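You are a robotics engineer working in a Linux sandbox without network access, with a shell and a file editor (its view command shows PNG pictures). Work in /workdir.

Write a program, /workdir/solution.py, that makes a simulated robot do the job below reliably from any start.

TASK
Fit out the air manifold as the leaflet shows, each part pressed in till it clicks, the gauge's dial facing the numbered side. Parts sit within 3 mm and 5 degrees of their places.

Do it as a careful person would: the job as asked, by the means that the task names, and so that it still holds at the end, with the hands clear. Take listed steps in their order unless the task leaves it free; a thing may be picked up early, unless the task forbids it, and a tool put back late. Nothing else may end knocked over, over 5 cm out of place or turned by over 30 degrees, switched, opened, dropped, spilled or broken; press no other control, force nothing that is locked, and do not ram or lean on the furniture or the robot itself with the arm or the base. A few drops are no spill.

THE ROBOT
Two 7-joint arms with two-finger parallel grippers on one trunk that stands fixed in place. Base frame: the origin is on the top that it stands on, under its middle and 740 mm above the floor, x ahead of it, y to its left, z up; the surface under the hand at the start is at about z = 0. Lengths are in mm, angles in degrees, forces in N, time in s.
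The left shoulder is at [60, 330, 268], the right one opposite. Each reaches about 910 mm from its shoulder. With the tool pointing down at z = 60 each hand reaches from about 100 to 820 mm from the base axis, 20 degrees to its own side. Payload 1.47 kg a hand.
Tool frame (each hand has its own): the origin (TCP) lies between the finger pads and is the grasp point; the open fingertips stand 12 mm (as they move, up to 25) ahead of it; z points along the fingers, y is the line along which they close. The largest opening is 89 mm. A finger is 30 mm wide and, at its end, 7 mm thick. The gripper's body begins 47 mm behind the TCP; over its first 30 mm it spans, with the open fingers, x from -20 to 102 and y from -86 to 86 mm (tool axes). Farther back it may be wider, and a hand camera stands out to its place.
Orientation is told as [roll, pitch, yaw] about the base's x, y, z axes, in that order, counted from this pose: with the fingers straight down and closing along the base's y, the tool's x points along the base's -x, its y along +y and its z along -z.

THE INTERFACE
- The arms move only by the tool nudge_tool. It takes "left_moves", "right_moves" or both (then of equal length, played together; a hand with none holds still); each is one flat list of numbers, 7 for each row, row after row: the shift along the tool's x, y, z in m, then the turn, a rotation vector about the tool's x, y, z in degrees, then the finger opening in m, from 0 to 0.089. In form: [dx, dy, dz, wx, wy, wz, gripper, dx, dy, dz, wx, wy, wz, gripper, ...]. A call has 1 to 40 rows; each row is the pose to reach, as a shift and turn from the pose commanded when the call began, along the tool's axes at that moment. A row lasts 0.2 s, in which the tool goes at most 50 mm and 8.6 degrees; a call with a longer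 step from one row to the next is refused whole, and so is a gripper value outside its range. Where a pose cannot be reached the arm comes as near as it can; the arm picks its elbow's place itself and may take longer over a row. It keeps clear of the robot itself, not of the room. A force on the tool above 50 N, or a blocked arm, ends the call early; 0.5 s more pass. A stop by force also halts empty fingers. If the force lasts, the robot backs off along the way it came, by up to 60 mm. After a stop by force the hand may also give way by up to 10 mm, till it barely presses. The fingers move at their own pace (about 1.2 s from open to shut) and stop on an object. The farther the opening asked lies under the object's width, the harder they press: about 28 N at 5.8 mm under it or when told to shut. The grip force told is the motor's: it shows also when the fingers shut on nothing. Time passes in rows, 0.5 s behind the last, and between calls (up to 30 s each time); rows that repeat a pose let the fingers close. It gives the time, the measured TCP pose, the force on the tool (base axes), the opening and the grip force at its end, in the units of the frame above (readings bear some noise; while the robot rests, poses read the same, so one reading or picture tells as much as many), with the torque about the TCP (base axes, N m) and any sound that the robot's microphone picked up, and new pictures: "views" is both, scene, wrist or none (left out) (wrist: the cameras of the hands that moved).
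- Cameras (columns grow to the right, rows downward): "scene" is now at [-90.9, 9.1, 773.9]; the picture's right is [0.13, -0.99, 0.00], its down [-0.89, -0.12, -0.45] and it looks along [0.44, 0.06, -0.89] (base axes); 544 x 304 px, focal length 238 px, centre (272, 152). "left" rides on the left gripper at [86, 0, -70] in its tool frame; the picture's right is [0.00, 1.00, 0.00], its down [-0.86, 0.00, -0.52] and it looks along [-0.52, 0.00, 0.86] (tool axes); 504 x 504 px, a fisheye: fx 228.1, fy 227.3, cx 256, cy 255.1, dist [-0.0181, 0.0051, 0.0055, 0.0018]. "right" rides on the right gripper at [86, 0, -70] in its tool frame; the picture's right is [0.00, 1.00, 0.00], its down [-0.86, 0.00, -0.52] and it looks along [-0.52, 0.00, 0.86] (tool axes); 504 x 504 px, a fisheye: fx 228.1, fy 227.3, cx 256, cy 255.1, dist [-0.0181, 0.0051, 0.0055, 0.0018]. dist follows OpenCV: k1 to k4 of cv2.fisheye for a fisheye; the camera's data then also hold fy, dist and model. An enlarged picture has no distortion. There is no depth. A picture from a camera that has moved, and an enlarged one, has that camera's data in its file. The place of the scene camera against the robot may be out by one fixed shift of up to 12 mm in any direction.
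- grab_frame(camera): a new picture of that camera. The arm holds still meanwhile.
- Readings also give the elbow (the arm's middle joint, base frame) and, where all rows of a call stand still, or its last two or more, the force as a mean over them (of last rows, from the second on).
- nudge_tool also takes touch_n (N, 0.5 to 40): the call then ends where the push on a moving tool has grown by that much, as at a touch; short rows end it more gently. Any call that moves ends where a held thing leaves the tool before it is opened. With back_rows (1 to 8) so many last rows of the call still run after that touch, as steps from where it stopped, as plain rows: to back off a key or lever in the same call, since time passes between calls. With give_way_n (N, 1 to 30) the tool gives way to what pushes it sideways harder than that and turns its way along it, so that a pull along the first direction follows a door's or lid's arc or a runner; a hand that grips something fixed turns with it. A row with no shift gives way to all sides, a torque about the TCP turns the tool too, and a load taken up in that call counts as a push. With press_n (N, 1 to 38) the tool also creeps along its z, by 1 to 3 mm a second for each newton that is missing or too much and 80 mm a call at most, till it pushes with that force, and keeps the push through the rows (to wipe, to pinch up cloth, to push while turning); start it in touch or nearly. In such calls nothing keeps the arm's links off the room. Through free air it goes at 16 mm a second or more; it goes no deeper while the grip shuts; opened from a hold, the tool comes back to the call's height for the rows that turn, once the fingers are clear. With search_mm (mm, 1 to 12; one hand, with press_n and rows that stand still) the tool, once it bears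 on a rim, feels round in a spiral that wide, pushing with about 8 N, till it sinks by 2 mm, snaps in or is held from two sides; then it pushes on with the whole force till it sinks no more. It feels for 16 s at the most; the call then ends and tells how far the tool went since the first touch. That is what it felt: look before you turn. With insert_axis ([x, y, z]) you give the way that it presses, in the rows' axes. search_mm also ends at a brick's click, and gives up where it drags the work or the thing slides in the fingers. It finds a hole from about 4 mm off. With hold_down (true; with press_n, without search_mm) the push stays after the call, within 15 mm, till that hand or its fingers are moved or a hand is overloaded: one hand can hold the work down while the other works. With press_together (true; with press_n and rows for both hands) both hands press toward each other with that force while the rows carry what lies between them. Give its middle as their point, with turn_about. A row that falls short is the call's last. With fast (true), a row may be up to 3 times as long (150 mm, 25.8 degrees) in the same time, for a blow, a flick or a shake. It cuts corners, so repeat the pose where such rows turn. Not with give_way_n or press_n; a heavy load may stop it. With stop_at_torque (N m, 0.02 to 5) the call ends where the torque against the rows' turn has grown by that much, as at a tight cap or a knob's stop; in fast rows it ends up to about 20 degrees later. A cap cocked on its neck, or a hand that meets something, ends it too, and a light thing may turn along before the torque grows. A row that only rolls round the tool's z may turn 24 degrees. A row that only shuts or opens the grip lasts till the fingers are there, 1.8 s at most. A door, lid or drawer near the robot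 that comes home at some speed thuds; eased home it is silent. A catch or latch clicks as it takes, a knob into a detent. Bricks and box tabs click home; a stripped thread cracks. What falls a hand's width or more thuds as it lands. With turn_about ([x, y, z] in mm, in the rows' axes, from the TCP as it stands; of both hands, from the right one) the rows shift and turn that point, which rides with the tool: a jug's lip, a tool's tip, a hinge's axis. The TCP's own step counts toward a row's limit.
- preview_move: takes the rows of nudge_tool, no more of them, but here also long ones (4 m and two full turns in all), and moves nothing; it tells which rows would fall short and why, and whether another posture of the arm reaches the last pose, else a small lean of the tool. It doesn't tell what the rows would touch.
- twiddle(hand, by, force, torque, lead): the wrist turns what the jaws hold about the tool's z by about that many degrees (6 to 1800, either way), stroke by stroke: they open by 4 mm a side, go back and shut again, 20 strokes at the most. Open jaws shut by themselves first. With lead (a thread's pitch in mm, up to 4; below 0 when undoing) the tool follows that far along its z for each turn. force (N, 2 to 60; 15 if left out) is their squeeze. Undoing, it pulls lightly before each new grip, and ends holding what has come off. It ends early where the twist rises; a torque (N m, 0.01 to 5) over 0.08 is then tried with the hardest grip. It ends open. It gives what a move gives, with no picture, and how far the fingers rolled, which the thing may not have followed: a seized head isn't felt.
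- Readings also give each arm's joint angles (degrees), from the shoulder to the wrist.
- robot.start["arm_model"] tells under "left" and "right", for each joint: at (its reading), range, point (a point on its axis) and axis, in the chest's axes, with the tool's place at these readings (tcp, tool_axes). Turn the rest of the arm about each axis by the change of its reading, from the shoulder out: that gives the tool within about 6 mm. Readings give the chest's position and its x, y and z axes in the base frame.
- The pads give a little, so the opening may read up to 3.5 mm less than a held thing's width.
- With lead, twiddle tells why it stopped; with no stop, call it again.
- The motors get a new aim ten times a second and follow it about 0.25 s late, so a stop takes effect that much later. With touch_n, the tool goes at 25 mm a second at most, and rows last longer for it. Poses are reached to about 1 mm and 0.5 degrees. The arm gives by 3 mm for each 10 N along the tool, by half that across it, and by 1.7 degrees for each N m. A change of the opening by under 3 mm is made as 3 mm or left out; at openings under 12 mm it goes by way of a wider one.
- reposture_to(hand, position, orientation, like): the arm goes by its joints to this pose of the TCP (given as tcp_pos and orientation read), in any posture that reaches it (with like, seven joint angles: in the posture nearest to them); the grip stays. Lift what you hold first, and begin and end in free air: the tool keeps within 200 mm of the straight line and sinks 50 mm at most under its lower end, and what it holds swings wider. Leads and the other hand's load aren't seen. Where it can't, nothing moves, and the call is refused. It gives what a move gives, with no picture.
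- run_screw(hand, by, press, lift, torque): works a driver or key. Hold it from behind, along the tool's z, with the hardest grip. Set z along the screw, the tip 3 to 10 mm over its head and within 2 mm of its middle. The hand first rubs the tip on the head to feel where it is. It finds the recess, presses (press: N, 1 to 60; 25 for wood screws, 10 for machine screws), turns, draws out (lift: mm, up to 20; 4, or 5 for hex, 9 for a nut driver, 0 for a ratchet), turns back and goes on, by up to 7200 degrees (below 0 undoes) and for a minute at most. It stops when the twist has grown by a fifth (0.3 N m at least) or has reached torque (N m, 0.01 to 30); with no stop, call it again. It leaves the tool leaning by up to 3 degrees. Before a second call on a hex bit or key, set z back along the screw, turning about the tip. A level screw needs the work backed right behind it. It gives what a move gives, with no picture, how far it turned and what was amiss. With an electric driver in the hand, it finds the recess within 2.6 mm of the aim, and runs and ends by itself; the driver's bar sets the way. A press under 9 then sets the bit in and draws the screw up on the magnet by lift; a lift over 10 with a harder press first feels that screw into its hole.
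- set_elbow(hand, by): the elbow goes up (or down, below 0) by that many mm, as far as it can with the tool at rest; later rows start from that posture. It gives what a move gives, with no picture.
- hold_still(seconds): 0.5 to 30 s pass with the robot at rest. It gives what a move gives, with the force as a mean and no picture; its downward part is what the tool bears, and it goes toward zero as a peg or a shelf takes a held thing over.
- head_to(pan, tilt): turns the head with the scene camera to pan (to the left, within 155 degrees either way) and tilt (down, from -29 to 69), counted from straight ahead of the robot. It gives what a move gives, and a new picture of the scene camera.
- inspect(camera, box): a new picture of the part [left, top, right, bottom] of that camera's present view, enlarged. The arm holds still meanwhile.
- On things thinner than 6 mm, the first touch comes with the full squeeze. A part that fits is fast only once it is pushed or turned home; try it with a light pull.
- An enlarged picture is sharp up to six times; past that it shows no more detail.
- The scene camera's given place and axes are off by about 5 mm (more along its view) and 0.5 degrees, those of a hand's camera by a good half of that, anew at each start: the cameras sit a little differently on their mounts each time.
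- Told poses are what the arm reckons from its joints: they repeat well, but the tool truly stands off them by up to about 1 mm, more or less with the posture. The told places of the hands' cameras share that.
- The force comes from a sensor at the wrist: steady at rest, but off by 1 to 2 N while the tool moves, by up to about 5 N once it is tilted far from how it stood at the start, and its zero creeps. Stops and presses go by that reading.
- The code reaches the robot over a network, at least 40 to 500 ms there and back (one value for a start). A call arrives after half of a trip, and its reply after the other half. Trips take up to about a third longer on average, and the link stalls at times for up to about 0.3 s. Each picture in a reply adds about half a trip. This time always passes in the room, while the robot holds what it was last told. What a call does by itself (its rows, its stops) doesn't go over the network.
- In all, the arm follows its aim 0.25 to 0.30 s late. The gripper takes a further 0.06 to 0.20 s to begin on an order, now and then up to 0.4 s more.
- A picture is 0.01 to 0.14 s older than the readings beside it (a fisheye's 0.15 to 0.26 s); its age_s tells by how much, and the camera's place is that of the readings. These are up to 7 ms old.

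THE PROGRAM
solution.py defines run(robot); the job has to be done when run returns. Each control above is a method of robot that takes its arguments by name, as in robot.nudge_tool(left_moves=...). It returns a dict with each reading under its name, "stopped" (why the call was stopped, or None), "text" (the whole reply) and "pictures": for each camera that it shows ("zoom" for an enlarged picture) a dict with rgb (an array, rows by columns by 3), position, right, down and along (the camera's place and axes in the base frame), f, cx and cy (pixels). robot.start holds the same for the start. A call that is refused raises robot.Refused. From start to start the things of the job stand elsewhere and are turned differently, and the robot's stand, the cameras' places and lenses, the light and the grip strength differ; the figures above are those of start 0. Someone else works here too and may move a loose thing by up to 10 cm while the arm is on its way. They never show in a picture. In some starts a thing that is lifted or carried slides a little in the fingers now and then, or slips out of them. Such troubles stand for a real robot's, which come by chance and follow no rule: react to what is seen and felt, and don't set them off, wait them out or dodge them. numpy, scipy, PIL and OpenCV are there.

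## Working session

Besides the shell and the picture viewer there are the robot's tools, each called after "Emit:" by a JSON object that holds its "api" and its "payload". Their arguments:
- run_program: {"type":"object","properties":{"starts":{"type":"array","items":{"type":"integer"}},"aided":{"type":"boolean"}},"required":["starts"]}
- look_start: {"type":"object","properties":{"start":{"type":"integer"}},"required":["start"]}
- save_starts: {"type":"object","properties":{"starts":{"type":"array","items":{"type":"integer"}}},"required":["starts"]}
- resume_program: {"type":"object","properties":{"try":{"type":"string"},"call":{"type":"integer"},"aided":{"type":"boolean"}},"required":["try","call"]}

Start 0 reads:
time: 0.0
left_tcp_pos: [448.3, 272.4, 300.2]
left_orientation: [0.0, 0.0, 0.0]
left_force: [0.0, 0.0, 0.0]
left_moment: [0.0, 0.0, 0.0]
left_grip_width: 88.8
left_gripper_force: 0.1
left_joint angles: [71.3, -29.6, -50.7, 121.1, -22.8, 79.5, -151.0]
left_elbow: [61.1, 453.0, 539.0]
right_tcp_pos: [446.4, -122.9, 265.3]
right_orientation: [0.0, 0.0, 0.0]
right_force: [0.0, 0.0, 0.0]
right_moment: [0.0, 0.0, 0.0]
right_grip_width: 88.8
right_gripper_force: 0.1
right_joint angles: [42.0, -7.4, -13.1, 118.7, -1.8, 68.5, -150.3]
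right_elbow: [76.9, -329.8, 565.1]
chest position: [-0.1, 0.1, 268.0]
chest axes: [[1.0, 0.0, 0.0], [0.0, 1.0, 0.0], [0.0, 0.0, 1.0]]
head pan, tilt: [7.5, 63.4]
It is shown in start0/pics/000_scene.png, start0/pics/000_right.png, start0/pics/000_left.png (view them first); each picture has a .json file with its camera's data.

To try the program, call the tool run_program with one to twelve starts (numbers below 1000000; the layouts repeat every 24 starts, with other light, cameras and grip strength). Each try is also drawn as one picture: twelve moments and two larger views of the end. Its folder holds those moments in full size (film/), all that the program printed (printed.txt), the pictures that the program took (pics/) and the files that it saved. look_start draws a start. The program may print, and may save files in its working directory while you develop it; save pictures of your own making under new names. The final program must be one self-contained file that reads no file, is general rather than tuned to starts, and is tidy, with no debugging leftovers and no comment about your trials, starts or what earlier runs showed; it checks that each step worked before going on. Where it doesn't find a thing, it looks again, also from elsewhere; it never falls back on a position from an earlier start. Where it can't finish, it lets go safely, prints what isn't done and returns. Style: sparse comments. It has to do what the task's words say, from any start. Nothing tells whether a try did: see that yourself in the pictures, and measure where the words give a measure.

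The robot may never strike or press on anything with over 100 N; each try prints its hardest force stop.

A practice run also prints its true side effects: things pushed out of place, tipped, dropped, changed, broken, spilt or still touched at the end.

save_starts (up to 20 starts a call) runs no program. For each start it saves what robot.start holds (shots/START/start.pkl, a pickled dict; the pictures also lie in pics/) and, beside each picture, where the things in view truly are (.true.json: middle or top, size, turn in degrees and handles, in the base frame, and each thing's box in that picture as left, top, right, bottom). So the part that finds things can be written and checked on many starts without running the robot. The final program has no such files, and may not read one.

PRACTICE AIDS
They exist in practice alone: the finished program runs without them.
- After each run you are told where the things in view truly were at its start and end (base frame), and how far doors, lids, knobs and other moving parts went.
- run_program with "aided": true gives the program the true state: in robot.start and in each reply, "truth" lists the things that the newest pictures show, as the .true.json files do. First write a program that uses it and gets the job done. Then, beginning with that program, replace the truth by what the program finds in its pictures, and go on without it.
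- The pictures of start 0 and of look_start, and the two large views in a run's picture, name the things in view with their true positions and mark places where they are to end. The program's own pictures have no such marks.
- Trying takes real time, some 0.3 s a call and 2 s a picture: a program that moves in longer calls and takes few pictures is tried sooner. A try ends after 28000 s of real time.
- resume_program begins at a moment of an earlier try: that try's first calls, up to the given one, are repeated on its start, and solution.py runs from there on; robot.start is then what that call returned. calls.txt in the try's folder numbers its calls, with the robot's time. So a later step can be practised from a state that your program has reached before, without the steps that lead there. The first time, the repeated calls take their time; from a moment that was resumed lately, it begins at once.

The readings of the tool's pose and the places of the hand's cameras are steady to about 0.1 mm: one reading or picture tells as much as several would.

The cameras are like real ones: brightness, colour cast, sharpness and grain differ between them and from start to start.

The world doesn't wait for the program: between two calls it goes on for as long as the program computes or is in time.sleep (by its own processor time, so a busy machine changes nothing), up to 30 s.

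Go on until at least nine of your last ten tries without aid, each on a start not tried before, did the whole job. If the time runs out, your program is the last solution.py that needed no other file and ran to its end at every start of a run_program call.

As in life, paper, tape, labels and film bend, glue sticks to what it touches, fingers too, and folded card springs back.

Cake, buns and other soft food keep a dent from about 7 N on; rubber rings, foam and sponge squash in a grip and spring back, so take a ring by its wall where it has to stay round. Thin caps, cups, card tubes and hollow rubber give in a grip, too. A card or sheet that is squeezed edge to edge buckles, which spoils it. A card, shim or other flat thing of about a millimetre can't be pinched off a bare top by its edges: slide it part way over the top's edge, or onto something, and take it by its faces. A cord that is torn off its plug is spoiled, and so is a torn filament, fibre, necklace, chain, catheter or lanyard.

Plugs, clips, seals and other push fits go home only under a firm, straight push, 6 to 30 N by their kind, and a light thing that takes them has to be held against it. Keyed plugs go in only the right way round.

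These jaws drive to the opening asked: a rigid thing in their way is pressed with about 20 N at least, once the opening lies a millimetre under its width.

```bash
cd /workdir; ls -laR . | head -50; cat start0/pics/*.json; nproc; free -g; python3 -c "import cv2, numpy, scipy; print(cv2.__version__, numpy.__version__, scipy.__version__)"; pip list 2>/dev/null
```

```text
.:
total 16
drwxr-xr-x  4 agent agent 4096 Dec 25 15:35 .
drwxr-xr-x 22 root  root  4096 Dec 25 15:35 ..
drwxr-xr-x  2 agent agent 4096 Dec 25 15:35 pics
drwxr-xr-x  3 agent agent 4096 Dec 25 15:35 start0

./pics:
total 8
drwxr-xr-x 2 agent agent 4096 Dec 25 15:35 .
drwxr-xr-x 4 agent agent 4096 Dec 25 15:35 ..

./start0:
total 12
drwxr-xr-x 3 agent agent 4096 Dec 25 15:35 .
drwxr-xr-x 4 agent agent 4096 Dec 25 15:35 ..
drwxr-xr-x 2 agent agent 4096 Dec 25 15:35 pics

./start0/pics:
total 1092
drwxr-xr-x 2 agent agent   4096 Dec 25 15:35 .
drwxr-xr-x 3 agent agent   4096 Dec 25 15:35 ..
-rw-r--r-- 1 agent agent    269 Jan  1  1970 000_left.json
-rw-r--r-- 1 agent agent 378918 Jan  1  1970 000_left.png
-rw-r--r-- 1 agent agent    271 Jan  1  1970 000_right.json
-rw-r--r-- 1 agent agent 415342 Jan  1  1970 000_right.png
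-rw-r--r-- 1 agent agent    192 Jan  1  1970 000_scene.json
-rw-r--r-- 1 agent agent 295375 Jan  1  1970 000_scene.png
{"position": [362.7, 272.8, 369.9], "right": [-0.0011, 1.0, -0.0003], "down": [0.8561, 0.0011, 0.5168], "along": [0.5168, 0.0003, -0.8561], "f": 228.1, "cx": 256.0, "cy": 255.1, "fy": 227.3, "dist": [-0.0181, 0.0051, 0.0055, 0.0018], "model": "fisheye", "age_s": 0.247}{"position": [361.1, -122.9, 334.3], "right": [0.0005, 1.0, -0.0002], "down": [0.8557, -0.0003, 0.5174], "along": [0.5174, -0.0004, -0.8557], "f": 228.1, "cx": 256.0, "cy": 255.1, "fy": 227.3, "dist": [-0.0181, 0.0051, 0.0055, 0.0018], "model": "fisheye", "age_s": 0.225}{"position": [-90.9, 9.1, 773.9], "right": [0.1309, -0.9914, 0.0], "down": [-0.8861, -0.117, -0.4485], "along": [0.4446, 0.0587, -0.8938], "f": 238.5, "cx": 272.0, "cy": 152.0, "age_s": 0.109}2
               total        used        free      shared  buff/cache   available
Mem:               3           0           3           0           0           3
Swap:              0           0           0
4.12.0 2.3.5 1.16.1
```

View /workdir/start0/pics/000_scene.png

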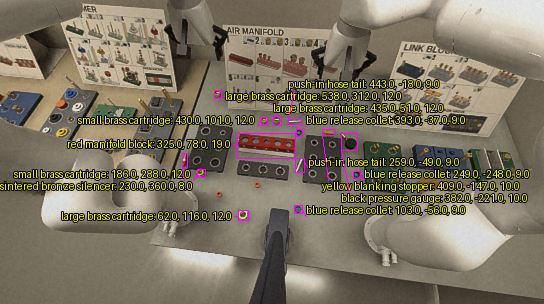

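View /workdir/start0/pics/000_right.png

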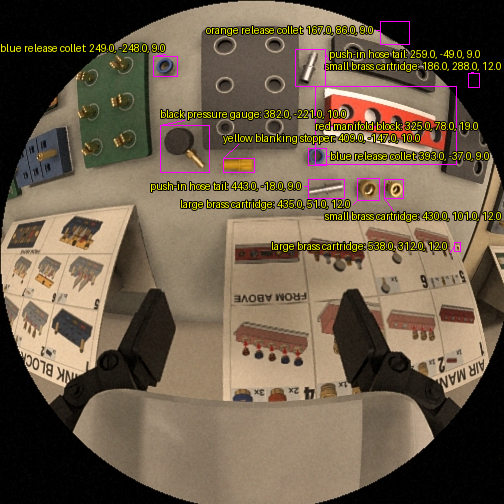

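View /workdir/start0/pics/000_left.png

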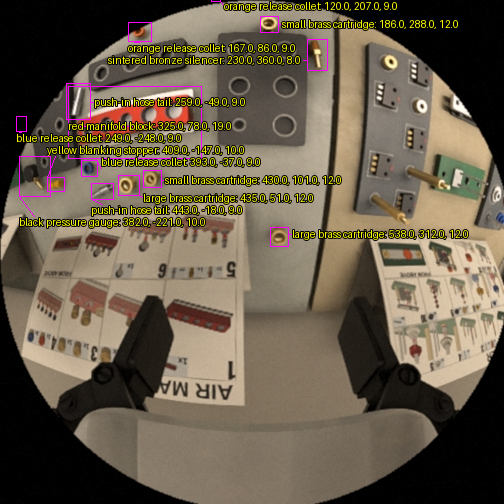

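Emit:
{"api": "save_starts", "payload": {"starts": [0,1,2,3,4,5,6,7,8,9,10,11]}}

```text
shots/0: start.pkl, pics/000_scene.true.json, pics/000_right.true.json, pics/000_left.true.json
shots/1: start.pkl, pics/000_scene.true.json, pics/000_right.true.json, pics/000_left.true.json
shots/2: start.pkl, pics/000_scene.true.json, pics/000_right.true.json, pics/000_left.true.json
shots/3: start.pkl, pics/000_scene.true.json, pics/000_right.true.json, pics/000_left.true.json
shots/4: start.pkl, pics/000_scene.true.json, pics/000_right.true.json, pics/000_left.true.json
shots/5: start.pkl, pics/000_scene.true.json, pics/000_right.true.json, pics/000_left.true.json
shots/6: start.pkl, pics/000_scene.true.json, pics/000_right.true.json, pics/000_left.true.json
shots/7: start.pkl, pics/000_scene.true.json, pics/000_right.true.json, pics/000_left.true.json
shots/8: start.pkl, pics/000_scene.true.json, pics/000_right.true.json, pics/000_left.true.json
shots/9: start.pkl, pics/000_scene.true.json, pics/000_right.true.json, pics/000_left.true.json
shots/10: start.pkl, pics/000_scene.true.json, pics/000_right.true.json, pics/000_left.true.json
shots/11: start.pkl, pics/000_scene.true.json, pics/000_right.true.json, pics/000_left.true.json
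```

```bash
cd /workdir; ls -R shots | head -30; cat shots/0/pics/*scene*.true.json; python3 -c "
import pickle
d=pickle.load(open('shots/0/start.pkl','rb'))
for k,v in d.items():
    if k=='pictures':
        for c,p in v.items(): print(c,{a:(b if a!='rgb' else b.shape) for a,b in p.items()})
    else: print(k,':',v)
"
```

```text
shots:
0
1
10
11
2
3
4
5
6
7
8
9

shots/0:
pics
start.pkl

shots/0/pics:
000_left.json
000_left.png
000_left.true.json
000_right.json
000_right.png
000_right.true.json
000_scene.json
000_scene.png
000_scene.true.json

shots/1:
{"time_s": 0.0, "things": [{"name": "red manifold block", "centre": [325.0, 78.0, 19.0], "size": [209.0, 72.0, 38.0], "yaw": -90.0, "tilt": 0, "foot_top_z": [0.0, 38.0], "box": [237, 133, 295, 158]}, {"name": "large brass cartridge", "centre": [62.0, 116.0, 12.0], "size": [28.0, 28.0, 23.0], "yaw": 179.0, "tilt": 0, "foot_top_z": [0.0, 23.0], "box": [238, 210, 248, 220]}, {"name": "blue release collet", "centre": [103.0, -56.0, 9.0], "size": [24.0, 24.0, 17.0], "yaw": -129.0, "tilt": 0, "foot_top_z": [0.0, 17.0], "box": [294, 205, 302, 213]}, {"name": "large brass cartridge", "centre": [435.0, 51.0, 12.0], "size": [28.0, 28.0, 23.0], "yaw": 80.0, "tilt": 0, "foot_top_z": [0.0, 23.0], "box": [273, 116, 281, 125]}, {"name": "blue release collet", "centre": [249.0, -248.0, 9.0], "size": [24.0, 24.0, 17.0], "yaw": 31.0, "tilt": 0, "foot_top_z": [0.0, 17.0], "box": [353, 171, 360, 178]}, {"name": "small brass cartridge", "centre": [186.0, 288.0, 12.0], "size": [24.0, 24.0, 23.0], "yaw": 177.0, "tilt": 0, "foot_top_z": [0.0, 23.0], "box": [197, 169, 205, 177]}, {"name": "orange release collet", "centre": [120.0, 207.0, 9.0], "size": [19.0, 19.0, 17.0], "yaw": -18.0, "tilt": 0, "foot_top_z": [0.0, 17.0]}, {"name": "large brass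 cartridge", "centre": [538.0, 312.0, 12.0], "size": [28.0, 28.0, 23.0], "yaw": -25.0, "tilt": 0, "foot_top_z": [0.0, 23.0], "box": [214, 90, 221, 98]}, {"name": "blue release collet", "centre": [393.0, -37.0, 9.0], "size": [24.0, 24.0, 17.0], "yaw": 138.0, "tilt": 0, "foot_top_z": [0.0, 17.0], "box": [296, 129, 302, 136]}, {"name": "small brass cartridge", "centre": [430.0, 101.0, 12.0], "size": [24.0, 24.0, 23.0], "yaw": -32.0, "tilt": 0, "foot_top_z": [0.0, 23.0], "box": [261, 117, 267, 125]}, {"name": "orange release collet", "centre": [167.0, 86.0, 9.0], "size": [19.0, 19.0, 17.0], "yaw": 77.0, "tilt": 0, "foot_top_z": [0.0, 17.0]}, {"name": "push-in hose tail", "centre": [259.0, -49.0, 9.0], "size": [18.0, 18.0, 51.0], "yaw": -134.0, "tilt": 96, "foot_top_z": [-4.0, 22.0], "box": [295, 158, 304, 172]}, {"name": "push-in hose tail", "centre": [443.0, -18.0, 9.0], "size": [18.0, 18.0, 51.0], "yaw": -12.0, "tilt": 96, "foot_top_z": [-4.0, 22.0], "box": [288, 119, 301, 124]}, {"name": "yellow blanking stopper", "centre": [409.0, -147.0, 10.0], "size": [20.0, 20.0, 42.0], "yaw": -91.0, "tilt": 83, "foot_top_z": [-3.0, 22.0], "box": [322, 129, 334, 135]}, {"name": "sintered bronze silencer", "centre": [230.0, 360.0, 8.0], "size": [18.0, 16.0, 49.0], "yaw": -82.0, "tilt": 90, "foot_top_z": [0.0, 16.0], "box": [182, 153, 187, 167]}, {"name": "black pressure gauge", "centre": [382.0, -221.0, 10.0], "size": [39.0, 20.0, 74.0], "yaw": -51.0, "tilt": 90, "foot_top_z": [0.0, 20.0], "box": [341, 133, 357, 150]}]}stopped : None
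text : time: 0.0
left_tcp_pos: [448.3, 272.4, 300.2]
left_orientation: [0.0, 0.0, 0.0]
left_force: [0.0, 0.0, 0.0]
left_moment: [0.0, 0.0, 0.0]
left_grip_width: 88.8
left_gripper_force: 0.1
left_joint angles: [71.3, -29.6, -50.7, 121.1, -22.8, 79.5, -151.0]
left_elbow: [61.1, 453.0, 539.0]
right_tcp_pos: [446.4, -122.9, 265.3]
right_orientation: [0.0, 0.0, 0.0]
right_force: [0.0, 0.0, 0.0]
right_moment: [0.0, 0.0, 0.0]
right_grip_width: 88.8
right_gripper_force: 0.1
right_joint angles: [42.0, -7.4, -13.1, 118.7, -1.8, 68.5, -150.3]
right_elbow: [76.9, -329.8, 565.1]
chest position: [-0.1, 0.1, 268.0]
chest axes: [[1.0, 0.0, 0.0], [0.0, 1.0, 0.0], [0.0, 0.0, 1.0]]
head pan, tilt: [7.5, 63.4]
time : 0.0
left_tcp_pos : [448.3, 272.4, 300.2]
left_orientation : [0.0, 0.0, 0.0]
left_force : [0.0, 0.0, 0.0]
left_moment : [0.0, 0.0, 0.0]
left_grip_width : 88.8
left_gripper_force : 0.1
left_joint angles : [71.3, -29.6, -50.7, 121.1, -22.8, 79.5, -151.0]
left_elbow : [61.1, 453.0, 539.0]
right_tcp_pos : [446.4, -122.9, 265.3]
right_orientation : [0.0, 0.0, 0.0]
right_force : [0.0, 0.0, 0.0]
right_moment : [0.0, 0.0, 0.0]
right_grip_width : 88.8
right_gripper_force : 0.1
right_joint angles : [42.0, -7.4, -13.1, 118.7, -1.8, 68.5, -150.3]
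right_elbow : [76.9, -329.8, 565.1]
chest position : [-0.1, 0.1, 268.0]
chest axes : [[1.0, 0.0, 0.0], [0.0, 1.0, 0.0], [0.0, 0.0, 1.0]]
head pan, tilt : [7.5, 63.4]
scene {'position': array([-90.9,   9.1, 773.9]), 'right': array([ 0.1309, -0.9914,  0.    ]), 'down': array([-0.8861, -0.117 , -0.4485]), 'along': array([ 0.4446,  0.0587, -0.8938]), 'f': 238.5, 'cx': 272.0, 'cy': 152.0, 'age_s': 0.109, 'rgb': (304, 544, 3)}
right {'position': array([ 361.1, -122.9,  334.3]), 'right': array([ 5.e-04,  1.e+00, -2.e-04]), 'down': array([ 8.557e-01, -3.000e-04,  5.174e-01]), 'along': array([ 5.174e-01, -4.000e-04, -8.557e-01]), 'f': 228.1, 'cx': 256.0, 'cy': 255.1, 'fy': 227.3, 'dist': array([-0.0181,  0.0051,  0.0055,  0.0018]), 'model': 'fisheye', 'age_s': 0.225, 'rgb': (504, 504, 3)}
left {'position': array([362.7, 272.8, 369.9]), 'right': array([-1.1e-03,  1.0e+00, -3.0e-04]), 'down': array([0.8561, 0.0011, 0.5168]), 'along': array([ 5.168e-01,  3.000e-04, -8.561e-01]), 'f': 228.1, 'cx': 256.0, 'cy': 255.1, 'fy': 227.3, 'dist': array([-0.0181,  0.0051,  0.0055,  0.0018]), 'model': 'fisheye', 'age_s': 0.247, 'rgb': (504, 504, 3)}
arm_model : {'left': {'at': [71.31, -29.55, -50.68, 121.15, -22.83, 79.47, -150.99], 'range': [[-175.0, 175.0], [-116.0, 118.0], [-175.0, 175.0], [-3.0, 181.0], [-175.0, 175.0], [-95.0, 178.0], [-175.0, 175.0]], 'point': [[60.0, 330.0, 0.0], [60.0, 330.0, 0.0], [13.7, 466.9, 254.9], [61.4, 452.5, 271.3], [382.0, 309.3, 279.1], [382.0, 309.3, 279.1], [448.5, 272.5, 182.1]], 'axis': [[0.0, 0.0, -1.0], [0.9473, 0.3204, 0.0], [0.158, -0.4673, -0.8699], [0.3846, 0.8405, -0.3816], [-0.8601, 0.4764, 0.1825], [0.4845, 0.8748, -0.0002], [-0.0002, 0.0003, 1.0]], 'slides': [False, False, False, False, False, False, False], 'tcp': [448.5, 272.4, 32.3], 'tool_axes':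 [[-1.0, -0.0005, -0.0002], [-0.0005, 1.0, -0.0003], [0.0002, -0.0003, -1.0]]}, 'right': {'at': [41.97, -7.43, -13.07, 118.69, -1.82, 68.52, -150.28], 'range': [[-175.0, 175.0], [-116.0, 118.0], [-175.0, 175.0], [-3.0, 181.0], [-175.0, 175.0], [-95.0, 178.0], [-175.0, 175.0]], 'point': [[60.0, -330.0, 0.0], [60.0, -330.0, 0.0], [31.8, -355.3, 290.6], [77.5, -330.2, 297.2], [380.3, -160.5, 244.1], [380.3, -160.5, 244.1], [446.4, -122.9, 147.1]], 'axis': [[0.0, 0.0, 1.0], [-0.6688, 0.7435, 0.0], [-0.0961, -0.0864, 0.9916], [-0.4847, 0.8742, 0.0292], [0.8088, 0.4607, -0.3655], [-0.4951, 0.8688, -0.0003], [0.0008, 0.0, -1.0]], 'slides': [False, False, False, False, False, False, False], 'tcp': [446.5, -122.9, -2.7], 'tool_axes': [[-1.0, 0.0008, -0.0008], [0.0008, 1.0, 0.0], [0.0008, 0.0, -1.0]]}}
```

```bash
cd /workdir; cat > solution.py <<'E'
import numpy as np
from PIL import Image
def run(robot):
    print(robot.start.get('truth'))
    print([a for a in dir(robot) if not a.startswith('_')])
    for i,b in enumerate([[222,20,322,100],[270,20,370,100],[225,50,275,90],[265,50,315,90],[300,50,350,90],[225,25,275,65],[265,25,315,65],[300,25,350,65],[230,120,300,185]]):
        r=robot.inspect(camera='scene',box=b)
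        print(r['text'][:300], {k:(v if k!='rgb' else v.shape) for k,v in r['pictures']['zoom'].items()})
    for b in [[220,210,490,410],[220,210,360,310],[340,210,490,310],[220,300,360,410],[340,300,490,410],[300,70,470,180],[150,110,280,190],[290,140,420,210]]:
        r=robot.inspect(camera='right',box=b)
        print({k:(v if k!='rgb' else v.shape) for k,v in r['pictures']['zoom'].items()})
E
python3 - <<'E'
import json,glob
for s in range(12):
    d=json.load(open(f'/workdir/shots/{s}/pics/000_scene.true.json'))
    print('---',s)
    for t in d['things']: print(t['name'].ljust(28),t['centre'],t['size'],t['yaw'],t['tilt'])
E
```

```text
--- 0
red manifold block           [325.0, 78.0, 19.0] [209.0, 72.0, 38.0] -90.0 0
large brass cartridge        [62.0, 116.0, 12.0] [28.0, 28.0, 23.0] 179.0 0
blue release collet          [103.0, -56.0, 9.0] [24.0, 24.0, 17.0] -129.0 0
large brass cartridge        [435.0, 51.0, 12.0] [28.0, 28.0, 23.0] 80.0 0
blue release collet          [249.0, -248.0, 9.0] [24.0, 24.0, 17.0] 31.0 0
small brass cartridge        [186.0, 288.0, 12.0] [24.0, 24.0, 23.0] 177.0 0
orange release collet        [120.0, 207.0, 9.0] [19.0, 19.0, 17.0] -18.0 0
large brass cartridge        [538.0, 312.0, 12.0] [28.0, 28.0, 23.0] -25.0 0
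blue release collet          [393.0, -37.0, 9.0] [24.0, 24.0, 17.0] 138.0 0
small brass cartridge        [430.0, 101.0, 12.0] [24.0, 24.0, 23.0] -32.0 0
orange release collet        [167.0, 86.0, 9.0] [19.0, 19.0, 17.0] 77.0 0
push-in hose tail            [259.0, -49.0, 9.0] [18.0, 18.0, 51.0] -134.0 96
push-in hose tail            [443.0, -18.0, 9.0] [18.0, 18.0, 51.0] -12.0 96
yellow blanking stopper      [409.0, -147.0, 10.0] [20.0, 20.0, 42.0] -91.0 83
sintered bronze silencer     [230.0, 360.0, 8.0] [18.0, 16.0, 49.0] -82.0 90
black pressure gauge         [382.0, -221.0, 10.0] [39.0, 20.0, 74.0] -51.0 90
--- 1
red manifold block           [325.0, 178.0, 19.0] [209.0, 72.0, 38.0] -90.0 0
large brass cartridge        [477.0, 445.0, 12.0] [28.0, 28.0, 23.0] 18.0 0
blue release collet          [164.0, 2.0, 9.0] [24.0, 24.0, 17.0] -53.0 0
large brass cartridge        [403.0, 426.0, 12.0] [28.0, 28.0, 23.0] -116.0 0
blue release collet          [164.0, 328.0, 9.0] [24.0, 24.0, 17.0] -14.0 0
small brass cartridge        [225.0, 471.0, 12.0] [24.0, 24.0, 23.0] -132.0 0
orange release collet        [134.0, 148.0, 9.0] [19.0, 19.0, 17.0] 142.0 0
large brass cartridge        [113.0, 417.0, 12.0] [28.0, 28.0, 23.0] 132.0 0
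blue release collet          [134.0, 243.0, 9.0] [24.0, 24.0, 17.0] 78.0 0
small brass cartridge        [248.0, 296.0, 12.0] [24.0, 24.0, 23.0] 35.0 0
orange release collet        [412.0, 128.0, 9.0] [19.0, 19.0, 17.0] -59.0 0
push-in hose tail            [395.0, 77.0, 9.0] [18.0, 18.0, 51.0] -134.0 96
push-in hose tail            [404.0, 267.0, 9.0] [18.0, 18.0, 51.0] -157.0 96
yellow blanking stopper      [271.0, -121.0, 10.0] [20.0, 20.0, 42.0] 153.0 83
sintered bronze silencer     [354.0, 347.0, 29.0] [18.0, 16.0, 49.0] 160.0 0
black pressure gauge         [423.0, 178.0, 10.0] [39.0, 20.0, 74.0] -162.0 90
--- 2
red manifold block           [335.0, 145.0, 19.0] [209.0, 72.0, 38.0] -88.0 0
large brass cartridge        [149.0, 167.0, 12.0] [28.0, 28.0, 23.0] 129.0 0
blue release collet          [163.0, 114.0, 9.0] [24.0, 24.0, 17.0] 135.0 0
large brass cartridge        [287.0, 416.0, 12.0] [28.0, 28.0, 23.0] -67.0 0
blue release collet          [79.0, 117.0, 9.0] [24.0, 24.0, 17.0] -147.0 0
small brass cartridge        [116.0, 262.0, 12.0] [24.0, 24.0, 23.0] -77.0 0
orange release collet        [405.0, 238.0, 9.0] [19.0, 19.0, 17.0] 165.0 0
large brass cartridge        [460.0, 351.0, 12.0] [28.0, 28.0, 23.0] 141.0 0
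blue release collet          [417.0, 23.0, 9.0] [24.0, 24.0, 17.0] -56.0 0
small brass cartridge        [409.0, 79.0, 12.0] [24.0, 24.0, 23.0] 155.0 0
orange release collet        [198.0, -199.0, 9.0] [19.0, 19.0, 17.0] 59.0 0
push-in hose tail            [122.0, -55.0, 9.0] [18.0, 18.0, 51.0] 24.0 96
push-in hose tail            [143.0, -112.0, 9.0] [18.0, 18.0, 51.0] -134.0 96
yellow blanking stopper      [152.0, -192.0, 10.0] [20.0, 20.0, 42.0] 70.0 83
sintered bronze silencer     [179.0, 269.0, 8.0] [18.0, 16.0, 49.0] 35.0 90
black pressure gauge         [392.0, -59.0, 37.0] [39.0, 20.0, 74.0] 42.0 0
--- 3
red manifold block           [340.0, 59.0, 19.0] [209.0, 72.0, 38.0] 84.0 0
large brass cartridge        [447.0, 306.0, 12.0] [28.0, 28.0, 23.0] -146.0 0
blue release collet          [438.0, 251.0, 9.0] [24.0, 24.0, 17.0] 123.0 0
large brass cartridge        [124.0, 130.0, 12.0] [28.0, 28.0, 23.0] 87.0 0
blue release collet          [236.0, 156.0, 10.0] [24.0, 24.0, 17.0] 130.0 15
small brass cartridge        [61.0, 248.0, 12.0] [24.0, 24.0, 23.0] -117.0 0
orange release collet        [329.0, 376.0, 9.0] [19.0, 19.0, 17.0] 162.0 0
large brass cartridge        [222.0, 360.0, 12.0] [28.0, 28.0, 23.0] 87.0 0
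blue release collet          [233.0, -246.0, 9.0] [24.0, 24.0, 17.0] -51.0 0
small brass cartridge        [468.0, 88.0, 12.0] [24.0, 24.0, 23.0] 85.0 0
orange release collet        [144.0, 53.0, 9.0] [19.0, 19.0, 17.0] 105.0 0
push-in hose tail            [108.0, -171.0, 9.0] [18.0, 18.0, 51.0] -56.0 96
push-in hose tail            [421.0, -58.0, 9.0] [18.0, 18.0, 51.0] 153.0 96
yellow blanking stopper      [106.0, -20.0, 10.0] [20.0, 20.0, 42.0] 100.0 83
sintered bronze silencer     [160.0, 235.0, 8.0] [18.0, 16.0, 49.0] 63.0 90
black pressure gauge         [310.0, -230.0, 10.0] [39.0, 20.0, 74.0] -116.0 90
--- 4
red manifold block           [321.0, 66.0, 19.0] [209.0, 72.0, 38.0] -92.0 0
large brass cartridge        [237.0, 372.0, 12.0] [28.0, 28.0, 23.0] -33.0 0
blue release collet          [403.0, 42.0, 9.0] [24.0, 24.0, 17.0] -59.0 0
large brass cartridge        [499.0, 323.0, 12.0] [28.0, 28.0, 23.0] 148.0 0
blue release collet          [88.0, 0.0, 9.0] [24.0, 24.0, 17.0] -135.0 0
small brass cartridge        [45.0, 138.0, 12.0] [24.0, 24.0, 23.0] 142.0 0
orange release collet        [166.0, -2.0, 9.0] [19.0, 19.0, 17.0] 89.0 0
large brass cartridge        [404.0, 119.0, 12.0] [28.0, 28.0, 23.0] -169.0 0
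blue release collet          [105.0, -133.0, 9.0] [24.0, 24.0, 17.0] 44.0 0
small brass cartridge        [195.0, 197.0, 12.0] [24.0, 24.0, 23.0] 70.0 0
orange release collet        [414.0, -89.0, 9.0] [19.0, 19.0, 17.0] -42.0 0
push-in hose tail            [372.0, -232.0, 9.0] [18.0, 18.0, 51.0] 100.0 96
push-in hose tail            [102.0, 64.0, 9.0] [18.0, 18.0, 51.0] 106.0 96
yellow blanking stopper      [103.0, -211.0, 10.0] [20.0, 20.0, 42.0] -128.0 83
sintered bronze silencer     [411.0, 276.0, 8.0] [18.0, 16.0, 49.0] 142.0 90
black pressure gauge         [419.0, -169.0, 10.0] [39.0, 20.0, 74.0] -47.0 90
--- 5
red manifold block           [384.0, 78.0, 19.0] [209.0, 72.0, 38.0] -77.0 0
large brass cartridge        [371.0, 358.0, 12.0] [28.0, 28.0, 23.0] 128.0 5
blue release collet          [178.0, 19.0, 9.0] [24.0, 24.0, 17.0] 11.0 0
large brass cartridge        [291.0, 81.0, 12.0] [28.0, 28.0, 23.0] -14.0 0
blue release collet          [149.0, 147.0, 9.0] [24.0, 24.0, 17.0] 24.0 0
small brass cartridge        [499.0, 315.0, 12.0] [24.0, 24.0, 23.0] 179.0 0
orange release collet        [158.0, -30.0, 9.0] [19.0, 19.0, 17.0] 135.0 0
large brass cartridge        [13.0, 144.0, 12.0] [28.0, 28.0, 23.0] -50.0 0
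blue release collet          [427.0, -163.0, 9.0] [24.0, 24.0, 17.0] -145.0 0
small brass cartridge        [452.0, 297.0, 12.0] [24.0, 24.0, 23.0] -146.0 0
orange release collet        [290.0, 14.0, 9.0] [19.0, 19.0, 17.0] 34.0 0
push-in hose tail            [88.0, 105.0, 9.0] [18.0, 18.0, 51.0] 73.0 96
push-in hose tail            [90.0, -66.0, 9.0] [18.0, 18.0, 51.0] 11.0 96
yellow blanking stopper      [78.0, -196.0, 10.0] [20.0, 20.0, 42.0] 8.0 83
sintered bronze silencer     [252.0, 369.0, 8.0] [18.0, 16.0, 49.0] -104.0 90
black pressure gauge         [401.0, -64.0, 10.0] [39.0, 20.0, 74.0] -168.0 90
--- 6
red manifold block           [322.0, 289.0, 19.0] [209.0, 72.0, 38.0] -92.0 0
large brass cartridge        [135.0, 560.0, 12.0] [28.0, 28.0, 23.0] 36.0 0
blue release collet          [420.0, 241.0, 9.0] [24.0, 24.0, 17.0] 126.0 0
large brass cartridge        [336.0, 569.0, 12.0] [28.0, 28.0, 23.0] -50.0 0
blue release collet          [113.0, -35.0, 9.0] [24.0, 24.0, 17.0] 164.0 0
small brass cartridge        [419.0, 446.0, 12.0] [24.0, 24.0, 23.0] 151.0 0
orange release collet        [419.0, 123.0, 9.0] [19.0, 19.0, 17.0] -28.0 0
large brass cartridge        [433.0, 549.0, 12.0] [28.0, 28.0, 23.0] 30.0 0
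blue release collet          [135.0, 151.0, 9.0] [24.0, 24.0, 17.0] -123.0 0
small brass cartridge        [405.0, 498.0, 12.0] [24.0, 24.0, 23.0] -128.0 0
orange release collet        [164.0, 267.0, 9.0] [19.0, 19.0, 17.0] -8.0 0
push-in hose tail            [74.0, 193.0, 9.0] [18.0, 18.0, 51.0] 23.0 96
push-in hose tail            [402.0, 348.0, 9.0] [18.0, 18.0, 51.0] 166.0 96
yellow blanking stopper      [291.0, 153.0, 10.0] [20.0, 20.0, 42.0] -16.0 83
sintered bronze silencer     [60.0, 478.0, 8.0] [18.0, 16.0, 49.0] -72.0 90
black pressure gauge         [435.0, 22.0, 10.0] [39.0, 20.0, 74.0] -166.0 90
--- 7
red manifold block           [311.0, 73.0, 19.0] [209.0, 72.0, 38.0] -92.0 0
large brass cartridge        [158.0, 244.0, 12.0] [28.0, 28.0, 23.0] -4.0 0
blue release collet          [415.0, 163.0, 9.0] [24.0, 24.0, 17.0] -65.0 0
large brass cartridge        [289.0, 373.0, 12.0] [28.0, 28.0, 23.0] 7.0 0
blue release collet          [420.0, 236.0, 9.0] [24.0, 24.0, 17.0] -5.0 0
small brass cartridge        [92.0, 114.0, 12.0] [24.0, 24.0, 23.0] -129.0 0
orange release collet        [155.0, 182.0, 9.0] [19.0, 19.0, 17.0] 150.0 0
large brass cartridge        [96.0, 207.0, 12.0] [28.0, 28.0, 23.0] 62.0 0
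blue release collet          [221.0, -241.0, 9.0] [24.0, 24.0, 17.0] 6.0 0
small brass cartridge        [499.0, 346.0, 12.0] [24.0, 24.0, 23.0] 132.0 0
push-in hose tail            [314.0, -234.0, 9.0] [18.0, 18.0, 51.0] -25.0 96
push-in hose tail            [148.0, 58.0, 9.0] [18.0, 18.0, 51.0] -145.0 96
yellow blanking stopper      [141.0, -18.0, 10.0] [20.0, 20.0, 42.0] 80.0 83
sintered bronze silencer     [396.0, 84.0, 8.0] [18.0, 16.0, 49.0] 84.0 90
black pressure gauge         [414.0, 18.0, 10.0] [39.0, 20.0, 74.0] -98.0 90
air manifold leaflet         [585.0, 64.0, 133.0] [420.0, 193.0, 265.0] -94.0 0
--- 8
red manifold block           [316.0, 81.0, 19.0] [209.0, 72.0, 38.0] -91.0 0
large brass cartridge        [162.0, 8.0, 12.0] [28.0, 28.0, 23.0] -18.0 0
blue release collet          [124.0, -69.0, 9.0] [24.0, 24.0, 17.0] 161.0 0
large brass cartridge        [86.0, 162.0, 12.0] [28.0, 28.0, 23.0] -127.0 0
blue release collet          [152.0, 184.0, 9.0] [24.0, 24.0, 17.0] 108.0 0
small brass cartridge        [436.0, 286.0, 12.0] [24.0, 24.0, 23.0] 16.0 0
orange release collet        [117.0, 73.0, 9.0] [19.0, 19.0, 17.0] 107.0 0
large brass cartridge        [414.0, 27.0, 12.0] [28.0, 28.0, 23.0] -153.0 0
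blue release collet          [425.0, -48.0, 9.0] [24.0, 24.0, 17.0] 115.0 0
small brass cartridge        [155.0, 124.0, 12.0] [24.0, 24.0, 23.0] -168.0 0
orange release collet        [435.0, -151.0, 9.0] [19.0, 19.0, 17.0] -79.0 0
push-in hose tail            [143.0, -240.0, 9.0] [18.0, 18.0, 51.0] 156.0 96
push-in hose tail            [266.0, -218.0, 9.0] [18.0, 18.0, 51.0] 79.0 96
yellow blanking stopper      [411.0, 141.0, 10.0] [20.0, 20.0, 42.0] -121.0 83
sintered bronze silencer     [148.0, 252.0, 8.0] [18.0, 16.0, 49.0] 18.0 90
black pressure gauge         [166.0, -102.0, 10.0] [39.0, 20.0, 74.0] 161.0 90
--- 9
red manifold block           [315.0, 74.0, 19.0] [209.0, 72.0, 38.0] -84.0 0
large brass cartridge        [486.0, 346.0, 12.0] [28.0, 28.0, 23.0] 125.0 0
blue release collet          [402.0, 62.0, 9.0] [24.0, 24.0, 17.0] -128.0 0
large brass cartridge        [84.0, 130.0, 12.0] [28.0, 28.0, 23.0] -100.0 0
blue release collet          [408.0, -232.0, 9.0] [24.0, 24.0, 17.0] 82.0 0
small brass cartridge        [108.0, 52.0, 12.0] [24.0, 24.0, 23.0] -178.0 0
orange release collet        [149.0, 235.0, 9.0] [19.0, 19.0, 17.0] 113.0 0
large brass cartridge        [445.0, 137.0, 12.0] [28.0, 28.0, 23.0] 180.0 0
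blue release collet          [154.0, 40.0, 9.0] [24.0, 24.0, 17.0] 58.0 0
small brass cartridge        [131.0, 108.0, 12.0] [24.0, 24.0, 23.0] -128.0 0
orange release collet        [430.0, -72.0, 9.0] [19.0, 19.0, 17.0] 174.0 0
push-in hose tail            [99.0, -55.0, 9.0] [18.0, 18.0, 51.0] 46.0 96
push-in hose tail            [498.0, -178.0, 9.0] [18.0, 18.0, 51.0] 50.0 96
yellow blanking stopper      [166.0, -126.0, 10.0] [20.0, 20.0, 42.0] -105.0 83
sintered bronze silencer     [426.0, 252.0, 8.0] [18.0, 16.0, 49.0] 174.0 90
black pressure gauge         [221.0, -209.0, 10.0] [39.0, 20.0, 74.0] 71.0 90
--- 10
red manifold block           [310.0, 79.0, 19.0] [209.0, 72.0, 38.0] -92.0 0
large brass cartridge        [121.0, 255.0, 12.0] [28.0, 28.0, 23.0] -60.0 0
blue release collet          [105.0, 57.0, 9.0] [24.0, 24.0, 17.0] 93.0 0
large brass cartridge        [409.0, 12.0, 12.0] [28.0, 28.0, 23.0] 176.0 0
blue release collet          [330.0, -238.0, 9.0] [24.0, 24.0, 17.0] -33.0 0
small brass cartridge        [489.0, 314.0, 12.0] [24.0, 24.0, 23.0] -154.0 0
orange release collet        [414.0, 200.0, 9.0] [19.0, 19.0, 17.0] 17.0 0
large brass cartridge        [129.0, 111.0, 12.0] [28.0, 28.0, 23.0] 104.0 0
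blue release collet          [139.0, -75.0, 9.0] [24.0, 24.0, 17.0] 26.0 0
small brass cartridge        [419.0, 297.0, 12.0] [24.0, 24.0, 23.0] 179.0 0
orange release collet        [162.0, -1.0, 9.0] [19.0, 19.0, 17.0] 136.0 0
push-in hose tail            [406.0, 115.0, 9.0] [18.0, 18.0, 51.0] 74.0 96
push-in hose tail            [411.0, -93.0, 9.0] [18.0, 18.0, 51.0] 117.0 96
yellow blanking stopper      [112.0, -158.0, 10.0] [20.0, 20.0, 42.0] 151.0 83
sintered bronze silencer     [218.0, 200.0, 8.0] [18.0, 16.0, 49.0] 79.0 90
black pressure gauge         [36.0, -116.0, 10.0] [39.0, 20.0, 74.0] -35.0 90
--- 11
red manifold block           [320.0, 384.0, 19.0] [209.0, 72.0, 38.0] -88.0 0
large brass cartridge        [143.0, 627.0, 12.0] [28.0, 28.0, 23.0] -138.0 0
blue release collet          [72.0, 429.0, 9.0] [24.0, 24.0, 17.0] 42.0 0
large brass cartridge        [170.0, 573.0, 12.0] [28.0, 28.0, 23.0] -171.0 0
blue release collet          [124.0, 106.0, 9.0] [24.0, 24.0, 17.0] -113.0 0
small brass cartridge        [429.0, 563.0, 12.0] [24.0, 24.0, 23.0] 18.0 0
orange release collet        [451.0, 227.0, 9.0] [19.0, 19.0, 17.0] 44.0 0
large brass cartridge        [445.0, 380.0, 12.0] [28.0, 28.0, 23.0] -110.0 0
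blue release collet          [176.0, 108.0, 9.0] [24.0, 24.0, 17.0] -47.0 0
small brass cartridge        [447.0, 617.0, 12.0] [24.0, 24.0, 23.0] 57.0 0
orange release collet        [131.0, 410.0, 9.0] [19.0, 19.0, 17.0] 55.0 0
push-in hose tail            [363.0, 260.0, 9.0] [18.0, 18.0, 51.0] 64.0 96
push-in hose tail            [404.0, 437.0, 9.0] [18.0, 18.0, 51.0] -95.0 96
yellow blanking stopper      [166.0, 198.0, 10.0] [20.0, 20.0, 42.0] -105.0 83
sintered bronze silencer     [400.0, 337.0, 8.0] [18.0, 16.0, 49.0] 2.0 90
black pressure gauge         [96.0, 191.0, 10.0] [39.0, 20.0, 74.0] -30.0 90
```

Emit:
{"api": "run_program", "payload": {"starts": [0], "aided": true}}

```text
start 0: the program ran to its end; ended at 12 s after 17 calls; force stops 0; side effects: none; picture: runs/002_start0/film.png
truly, at the start (base frame, mm): red manifold block middle [325.0, 78.0, 19.0], turned -90.0 degrees; large brass cartridge middle [62.0, 116.0, 12.0], turned 179.0 degrees; blue release collet middle [103.0, -56.0, 9.0], turned -129.0 degrees; large brass cartridge middle [435.0, 51.0, 12.0], turned 80.0 degrees; blue release collet middle [249.0, -248.0, 9.0], turned 31.0 degrees; small brass cartridge middle [186.0, 288.0, 12.0], turned 177.0 degrees; orange release collet middle [120.0, 207.0, 9.0], turned -18.0 degrees; large brass cartridge middle [538.0, 312.0, 12.0], turned -25.0 degrees; blue release collet middle [393.0, -37.0, 9.0], turned 138.0 degrees; small brass cartridge middle [430.0, 101.0, 12.0], turned -32.0 degrees; orange release collet middle [167.0, 86.0, 9.0], turned 77.0 degrees; push-in hose tail middle [259.0, -49.0, 9.0], turned -134.0 degrees; push-in hose tail middle [443.0, -18.0, 9.0], turned -12.0 degrees; yellow blanking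 stopper middle [409.0, -147.0, 10.0], turned -91.0 degrees; sintered bronze silencer middle [230.0, 360.0, 8.0], turned -82.0 degrees; black pressure gauge middle [382.0, -221.0, 10.0], turned -51.0 degrees
truly, at the end (base frame, mm): red manifold block middle [325.0, 78.0, 19.0], turned -90.0 degrees; large brass cartridge middle [62.0, 116.0, 12.0], turned 179.0 degrees; blue release collet middle [103.0, -56.0, 9.0], turned -129.0 degrees; large brass cartridge middle [435.0, 51.0, 12.0], turned 80.0 degrees; blue release collet middle [249.0, -248.0, 9.0], turned 31.0 degrees; small brass cartridge middle [186.0, 288.0, 12.0], turned 177.0 degrees; orange release collet middle [120.0, 207.0, 9.0], turned -18.0 degrees; large brass cartridge middle [538.0, 312.0, 12.0], turned -25.0 degrees; blue release collet middle [393.0, -37.0, 9.0], turned 138.0 degrees; small brass cartridge middle [430.0, 101.0, 12.0], turned -32.0 degrees; orange release collet middle [167.0, 86.0, 9.0], turned 77.0 degrees; push-in hose tail middle [259.0, -49.0, 9.0], turned -134.0 degrees; push-in hose tail middle [443.0, -18.0, 9.0], turned -12.0 degrees; yellow blanking stopper middle [409.0, -147.0, 10.0], turned -91.0 degrees; sintered bronze silencer middle [230.0, 360.0, 8.0], turned -82.0 degrees; black pressure gauge middle [382.0, -221.0, 10.0], turned -51.0 degrees
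 544, 3)}
4.68 times; it has an f, cx and cy of its own {'position': array([-90.9,   9.1, 773.9]), 'right': array([ 0.1309, -0.9914,  0.    ]), 'down': array([-0.8861, -0.117 , -0.4485]), 'along': array([ 0.4446,  0.0587, -0.8938]), 'f': 1115.3, 'cx': 304.7, 'cy': 149.7, 'age_s': 0.092, 'rgb': (304, 544, 3)}
{'position': array([ 361.1, -122.9,  334.3]), 'right': array([ 4.e-04,  1.e+00, -2.e-04]), 'down': array([ 8.557e-01, -2.000e-04,  5.174e-01]), 'along': array([ 5.174e-01, -4.000e-04, -8.557e-01]), 'f': 203.7, 'cx': 67.1, 'cy': 67.1, 'age_s': 0.244, 'rgb': (504, 504, 3)}
{'position': array([ 361.1, -122.9,  334.3]), 'right': array([ 4.e-04,  1.e+00, -2.e-04]), 'down': array([ 8.557e-01, -2.000e-04,  5.174e-01]), 'along': array([ 5.174e-01, -4.000e-04, -8.557e-01]), 'f': 756.5, 'cx': 122.8, 'cy': 233.1, 'age_s': 0.237, 'rgb': (504, 504, 3)}
{'position': array([ 361.1, -122.9,  334.3]), 'right': array([ 4.e-04,  1.e+00, -2.e-04]), 'down': array([ 8.557e-01, -2.000e-04,  5.174e-01]), 'along': array([ 5.174e-01, -4.000e-04, -8.557e-01]), 'f': 376.2, 'cx': -145.7, 'cy': 237.5, 'age_s': 0.25, 'rgb': (504, 504, 3)}
{'position': array([ 361.1, -122.9,  334.3]), 'right': array([ 4.e-04,  1.e+00, -2.e-04]), 'down': array([ 8.557e-01, -2.000e-04,  5.174e-01]), 'along': array([ 5.174e-01, -4.000e-04, -8.557e-01]), 'f': 633.9, 'cx': 121.3, 'cy': -98.1, 'age_s': 0.253, 'rgb': (504, 504, 3)}
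{'position': array([ 361.1, -122.9,  334.3]), 'right': array([ 4.e-04,  1.e+00, -2.e-04]), 'down': array([ 8.557e-01, -2.000e-04,  5.174e-01]), 'along': array([ 5.174e-01, -4.000e-04, -8.557e-01]), 'f': 260.6, 'cx': -55.0, 'cy': -55.0, 'age_s': 0.243, 'rgb': (504, 504, 3)}
{'position': array([ 361.1, -122.9,  334.3]), 'right': array([ 4.e-04,  1.e+00, -2.e-04]), 'down': array([ 8.557e-01, -2.000e-04,  5.174e-01]), 'along': array([ 5.174e-01, -4.000e-04, -8.557e-01]), 'f': 259.7, 'cx': -53.0, 'cy': 556.7, 'age_s': 0.232, 'rgb': (504, 504, 3)}
{'position': array([ 361.1, -122.9,  334.3]), 'right': array([ 4.e-04,  1.e+00, -2.e-04]), 'down': array([ 8.557e-01, -2.000e-04,  5.174e-01]), 'along': array([ 5.174e-01, -4.000e-04, -8.557e-01]), 'f': 695.8, 'cx': 417.7, 'cy': 642.0, 'age_s': 0.229, 'rgb': (504, 504, 3)}
{'position': array([ 361.1, -122.9,  334.3]), 'right': array([ 4.e-04,  1.e+00, -2.e-04]), 'down': array([ 8.557e-01, -2.000e-04,  5.174e-01]), 'along': array([ 5.174e-01, -4.000e-04, -8.557e-01]), 'f': 593.5, 'cx': -90.5, 'cy': 521.5, 'age_s': 0.242, 'rgb': (504, 504, 3)}
```

```bash
cd /workdir; ls -R runs; cat runs/002_start0/calls.txt; head -c 5000 runs/002_start0/printed.txt
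```

```text
runs:
002_start0

runs/002_start0:
calls.txt
film
film.png
pics
printed.txt
solution.py

runs/002_start0/film:
00_0s.png
01_0s.png
02_5s.png
03_5s.png
04_5s.png
05_5s.png
06_11s.png
07_11s.png
08_11s.png
09_11s.png
10_12s.png
11_12s.png

runs/002_start0/pics:
000_left.json
000_left.png
000_right.json
000_right.png
000_scene.json
000_scene.png
001_zoom.json
001_zoom.png
002_zoom.json
002_zoom.png
003_zoom.json
003_zoom.png
004_zoom.json
004_zoom.png
005_zoom.json
005_zoom.png
006_zoom.json
006_zoom.png
007_zoom.json
007_zoom.png
008_zoom.json
008_zoom.png
010_zoom.json
010_zoom.png
011_zoom.json
011_zoom.png
012_zoom.json
012_zoom.png
013_zoom.json
013_zoom.png
014_zoom.json
014_zoom.png
015_zoom.json
015_zoom.png
016_zoom.json
016_zoom.png
017_zoom.json
017_zoom.png
019_zoom.json
019_zoom.png
1 0.2 s inspect
2 1.0 s inspect
3 1.7 s inspect
4 2.5 s inspect
5 3.1 s inspect
6 3.8 s inspect
7 4.5 s inspect
8 5.2 s inspect
9 6.0 s inspect
10 6.7 s inspect
11 7.4 s inspect
12 8.1 s inspect
13 8.8 s inspect
14 9.5 s inspect
15 10.2 s inspect
16 10.9 s inspect
17 11.7 s inspect
[{'name': 'red manifold block', 'centre': [325.0, 78.0, 19.0], 'size': [209.0, 72.0, 38.0], 'yaw': -90.0, 'tilt': 0, 'foot_top_z': [0.0, 38.0]}, {'name': 'large brass cartridge', 'centre': [62.0, 116.0, 12.0], 'size': [28.0, 28.0, 23.0], 'yaw': 179.0, 'tilt': 0, 'foot_top_z': [0.0, 23.0]}, {'name': 'blue release collet', 'centre': [103.0, -56.0, 9.0], 'size': [24.0, 24.0, 17.0], 'yaw': -129.0, 'tilt': 0, 'foot_top_z': [0.0, 17.0]}, {'name': 'large brass cartridge', 'centre': [435.0, 51.0, 12.0], 'size': [28.0, 28.0, 23.0], 'yaw': 80.0, 'tilt': 0, 'foot_top_z': [0.0, 23.0]}, {'name': 'blue release collet', 'centre': [249.0, -248.0, 9.0], 'size': [24.0, 24.0, 17.0], 'yaw': 31.0, 'tilt': 0, 'foot_top_z':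 [0.0, 17.0]}, {'name': 'small brass cartridge', 'centre': [186.0, 288.0, 12.0], 'size': [24.0, 24.0, 23.0], 'yaw': 177.0, 'tilt': 0, 'foot_top_z': [0.0, 23.0]}, {'name': 'orange release collet', 'centre': [120.0, 207.0, 9.0], 'size': [19.0, 19.0, 17.0], 'yaw': -18.0, 'tilt': 0, 'foot_top_z': [0.0, 17.0]}, {'name': 'large brass cartridge', 'centre': [538.0, 312.0, 12.0], 'size': [28.0, 28.0, 23.0], 'yaw': -25.0, 'tilt': 0, 'foot_top_z': [0.0, 23.0]}, {'name': 'blue release collet', 'centre': [393.0, -37.0, 9.0], 'size': [24.0, 24.0, 17.0], 'yaw': 138.0, 'tilt': 0, 'foot_top_z': [0.0, 17.0]}, {'name': 'small brass cartridge', 'centre': [430.0, 101.0, 12.0], 'size': [24.0, 24.0, 23.0], 'yaw': -32.0, 'tilt': 0, 'foot_top_z': [0.0, 23.0]}, {'name': 'orange release collet', 'centre': [167.0, 86.0, 9.0], 'size': [19.0, 19.0, 17.0], 'yaw': 77.0, 'tilt': 0, 'foot_top_z': [0.0, 17.0]}, {'name': 'push-in hose tail', 'centre': [259.0, -49.0, 9.0], 'size': [18.0, 18.0, 51.0], 'yaw': -134.0, 'tilt': 96, 'foot_top_z': [-4.0, 22.0]}, {'name': 'push-in hose tail', 'centre': [443.0, -18.0, 9.0], 'size': [18.0, 18.0, 51.0], 'yaw': -12.0, 'tilt': 96, 'foot_top_z': [-4.0, 22.0]}, {'name': 'yellow blanking stopper', 'centre': [409.0, -147.0, 10.0], 'size': [20.0, 20.0, 42.0], 'yaw': -91.0, 'tilt': 83, 'foot_top_z': [-3.0, 22.0]}, {'name': 'sintered bronze silencer', 'centre': [230.0, 360.0, 8.0], 'size': [18.0, 16.0, 49.0], 'yaw': -82.0, 'tilt': 90, 'foot_top_z': [0.0, 16.0]}, {'name': 'black pressure gauge', 'centre': [382.0, -221.0, 10.0], 'size': [39.0, 20.0, 74.0], 'yaw': -51.0, 'tilt': 90, 'foot_top_z': [0.0, 20.0]}]
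['Refused', 'start']
3.80 times; it has an f, cx and cy of its own {'position': array([-90.9,   9.1, 773.9]), 'right': array([ 0.1309, -0.9914,  0.    ]), 'down': array([-0.8861, -0.117 , -0.4485]), 'along': array([ 0.4446,  0.0587, -0.8938]), 'f': 906.2, 'cx': 272.0, 'cy': 501.6, 'age_s': 0.094, 'rgb': (304, 544, 3)}
3.80 times; it has an f, cx and cy of its own {'position': array([-90.9,   9.1, 773.9]), 'right': array([ 0.1309, -0.9914,  0.    ]), 'down': array([-0.8861, -0.117 , -0.4485]), 'along': array([ 0.4446,  0.0587, -0.8938]), 'f': 906.2, 'cx': 89.6, 'cy': 501.6, 'age_s': 0.11, 'rgb': (304, 544, 3)}
7.60 times; it has an f, cx and cy of its own {'position': array([-90.9,   9.1, 773.9]), 'right': array([ 0.1309, -0.9914,  0.    ]), 'down': array([-0.8861, -0.117 , -0.4485]), 'along': array([ 0.4446,  0.0587, -0.8938]), 'f': 1812.3, 'cx': 439.2, 'cy': 775.2, 'age_s': 0.117, 'rgb': (304, 544, 3)}
7.60 times; it has an f, cx and cy of its own {'position': array([-90.9,   9.1, 773.9]), 'right': array([ 0.1309, -0.9914,  0.    ]), 'down': array([-0.8861, -0.117 , -0.4485]), 'along': array([ 0.4446,  0.0587, -0.8938]), 'f': 1812.3, 'cx': 135.2, 'cy': 775.2, 'age_s': 0.103, 'rgb': (304, 544, 3)}
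7.60 times; it has an f, cx and cy of its own {'position': array([-90.9,   9.1, 773.9]), 'right': array([ 0.1309, -0.9914,  0.    ]), 'down': array([-0.8861, -0.117 , -0.4485]), 'along': array([ 0.4446,  0.0587, -0.8938]), 'f': 1812.3, 'cx': -130.8, 'cy': 775.2, 'age_s': 0.086, 'rgb': (304, 544, 3)}
7.60 times; it has an f, cx and cy of its own {'position': array([-90.9,   9.1, 773.9]), 'right': array([ 0.1309, -0.9914,  0.    ]), 'down': array([-0.8861, -0.117 , -0.4485]), 'along': array([ 0.4446,  0.0587, -0.8938]), 'f': 1812.3, 'cx': 439.2, 'cy': 965.2, 'age_s': 0.099, 'rgb': (304, 544, 3)}
7.60 times; it has an f, cx and cy of its own {'position': array([-90.9,   9.1, 773.9]), 'right': array([ 0.1309, -0.9914,  0.    ]), 'down': array([-0.8861, -0.117 , -0.4485]), 'along': array([ 0.4446,  0.0587, -0.8938]), 'f': 1812.3, 'cx': 135.2, 'cy': 965.2, 'age_s': 0.116, 'rgb': (304, 544, 3)}
7.60 times; it has an f, cx and cy of its own {'position': array([-90.9,   9.1, 773.9]), 'right': array([ 0.1309, -0.9914,  0.    ]), 'down': array([-0.8861, -0.117 , -0.4485]), 'along': array([ 0.4446,  0.0587, -0.8938]), 'f': 1812.3, 'cx': -130.8, 'cy': 965.2, 'age_s': 0.105, 'rgb': (304, 544, 3)}
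4.68 times; it has an f, cx and cy of its own {'position': array([-90.9,   9.1, 773.9]), 'right': array([ 0.1309, -0.9914,  0.    ]), 'down': array([-0.8861, -0.117 , -0.4485]), 'along': array([ 0.4446,  0.0587, -0.8938]), 'f': 1115.3, 'cx': 
```

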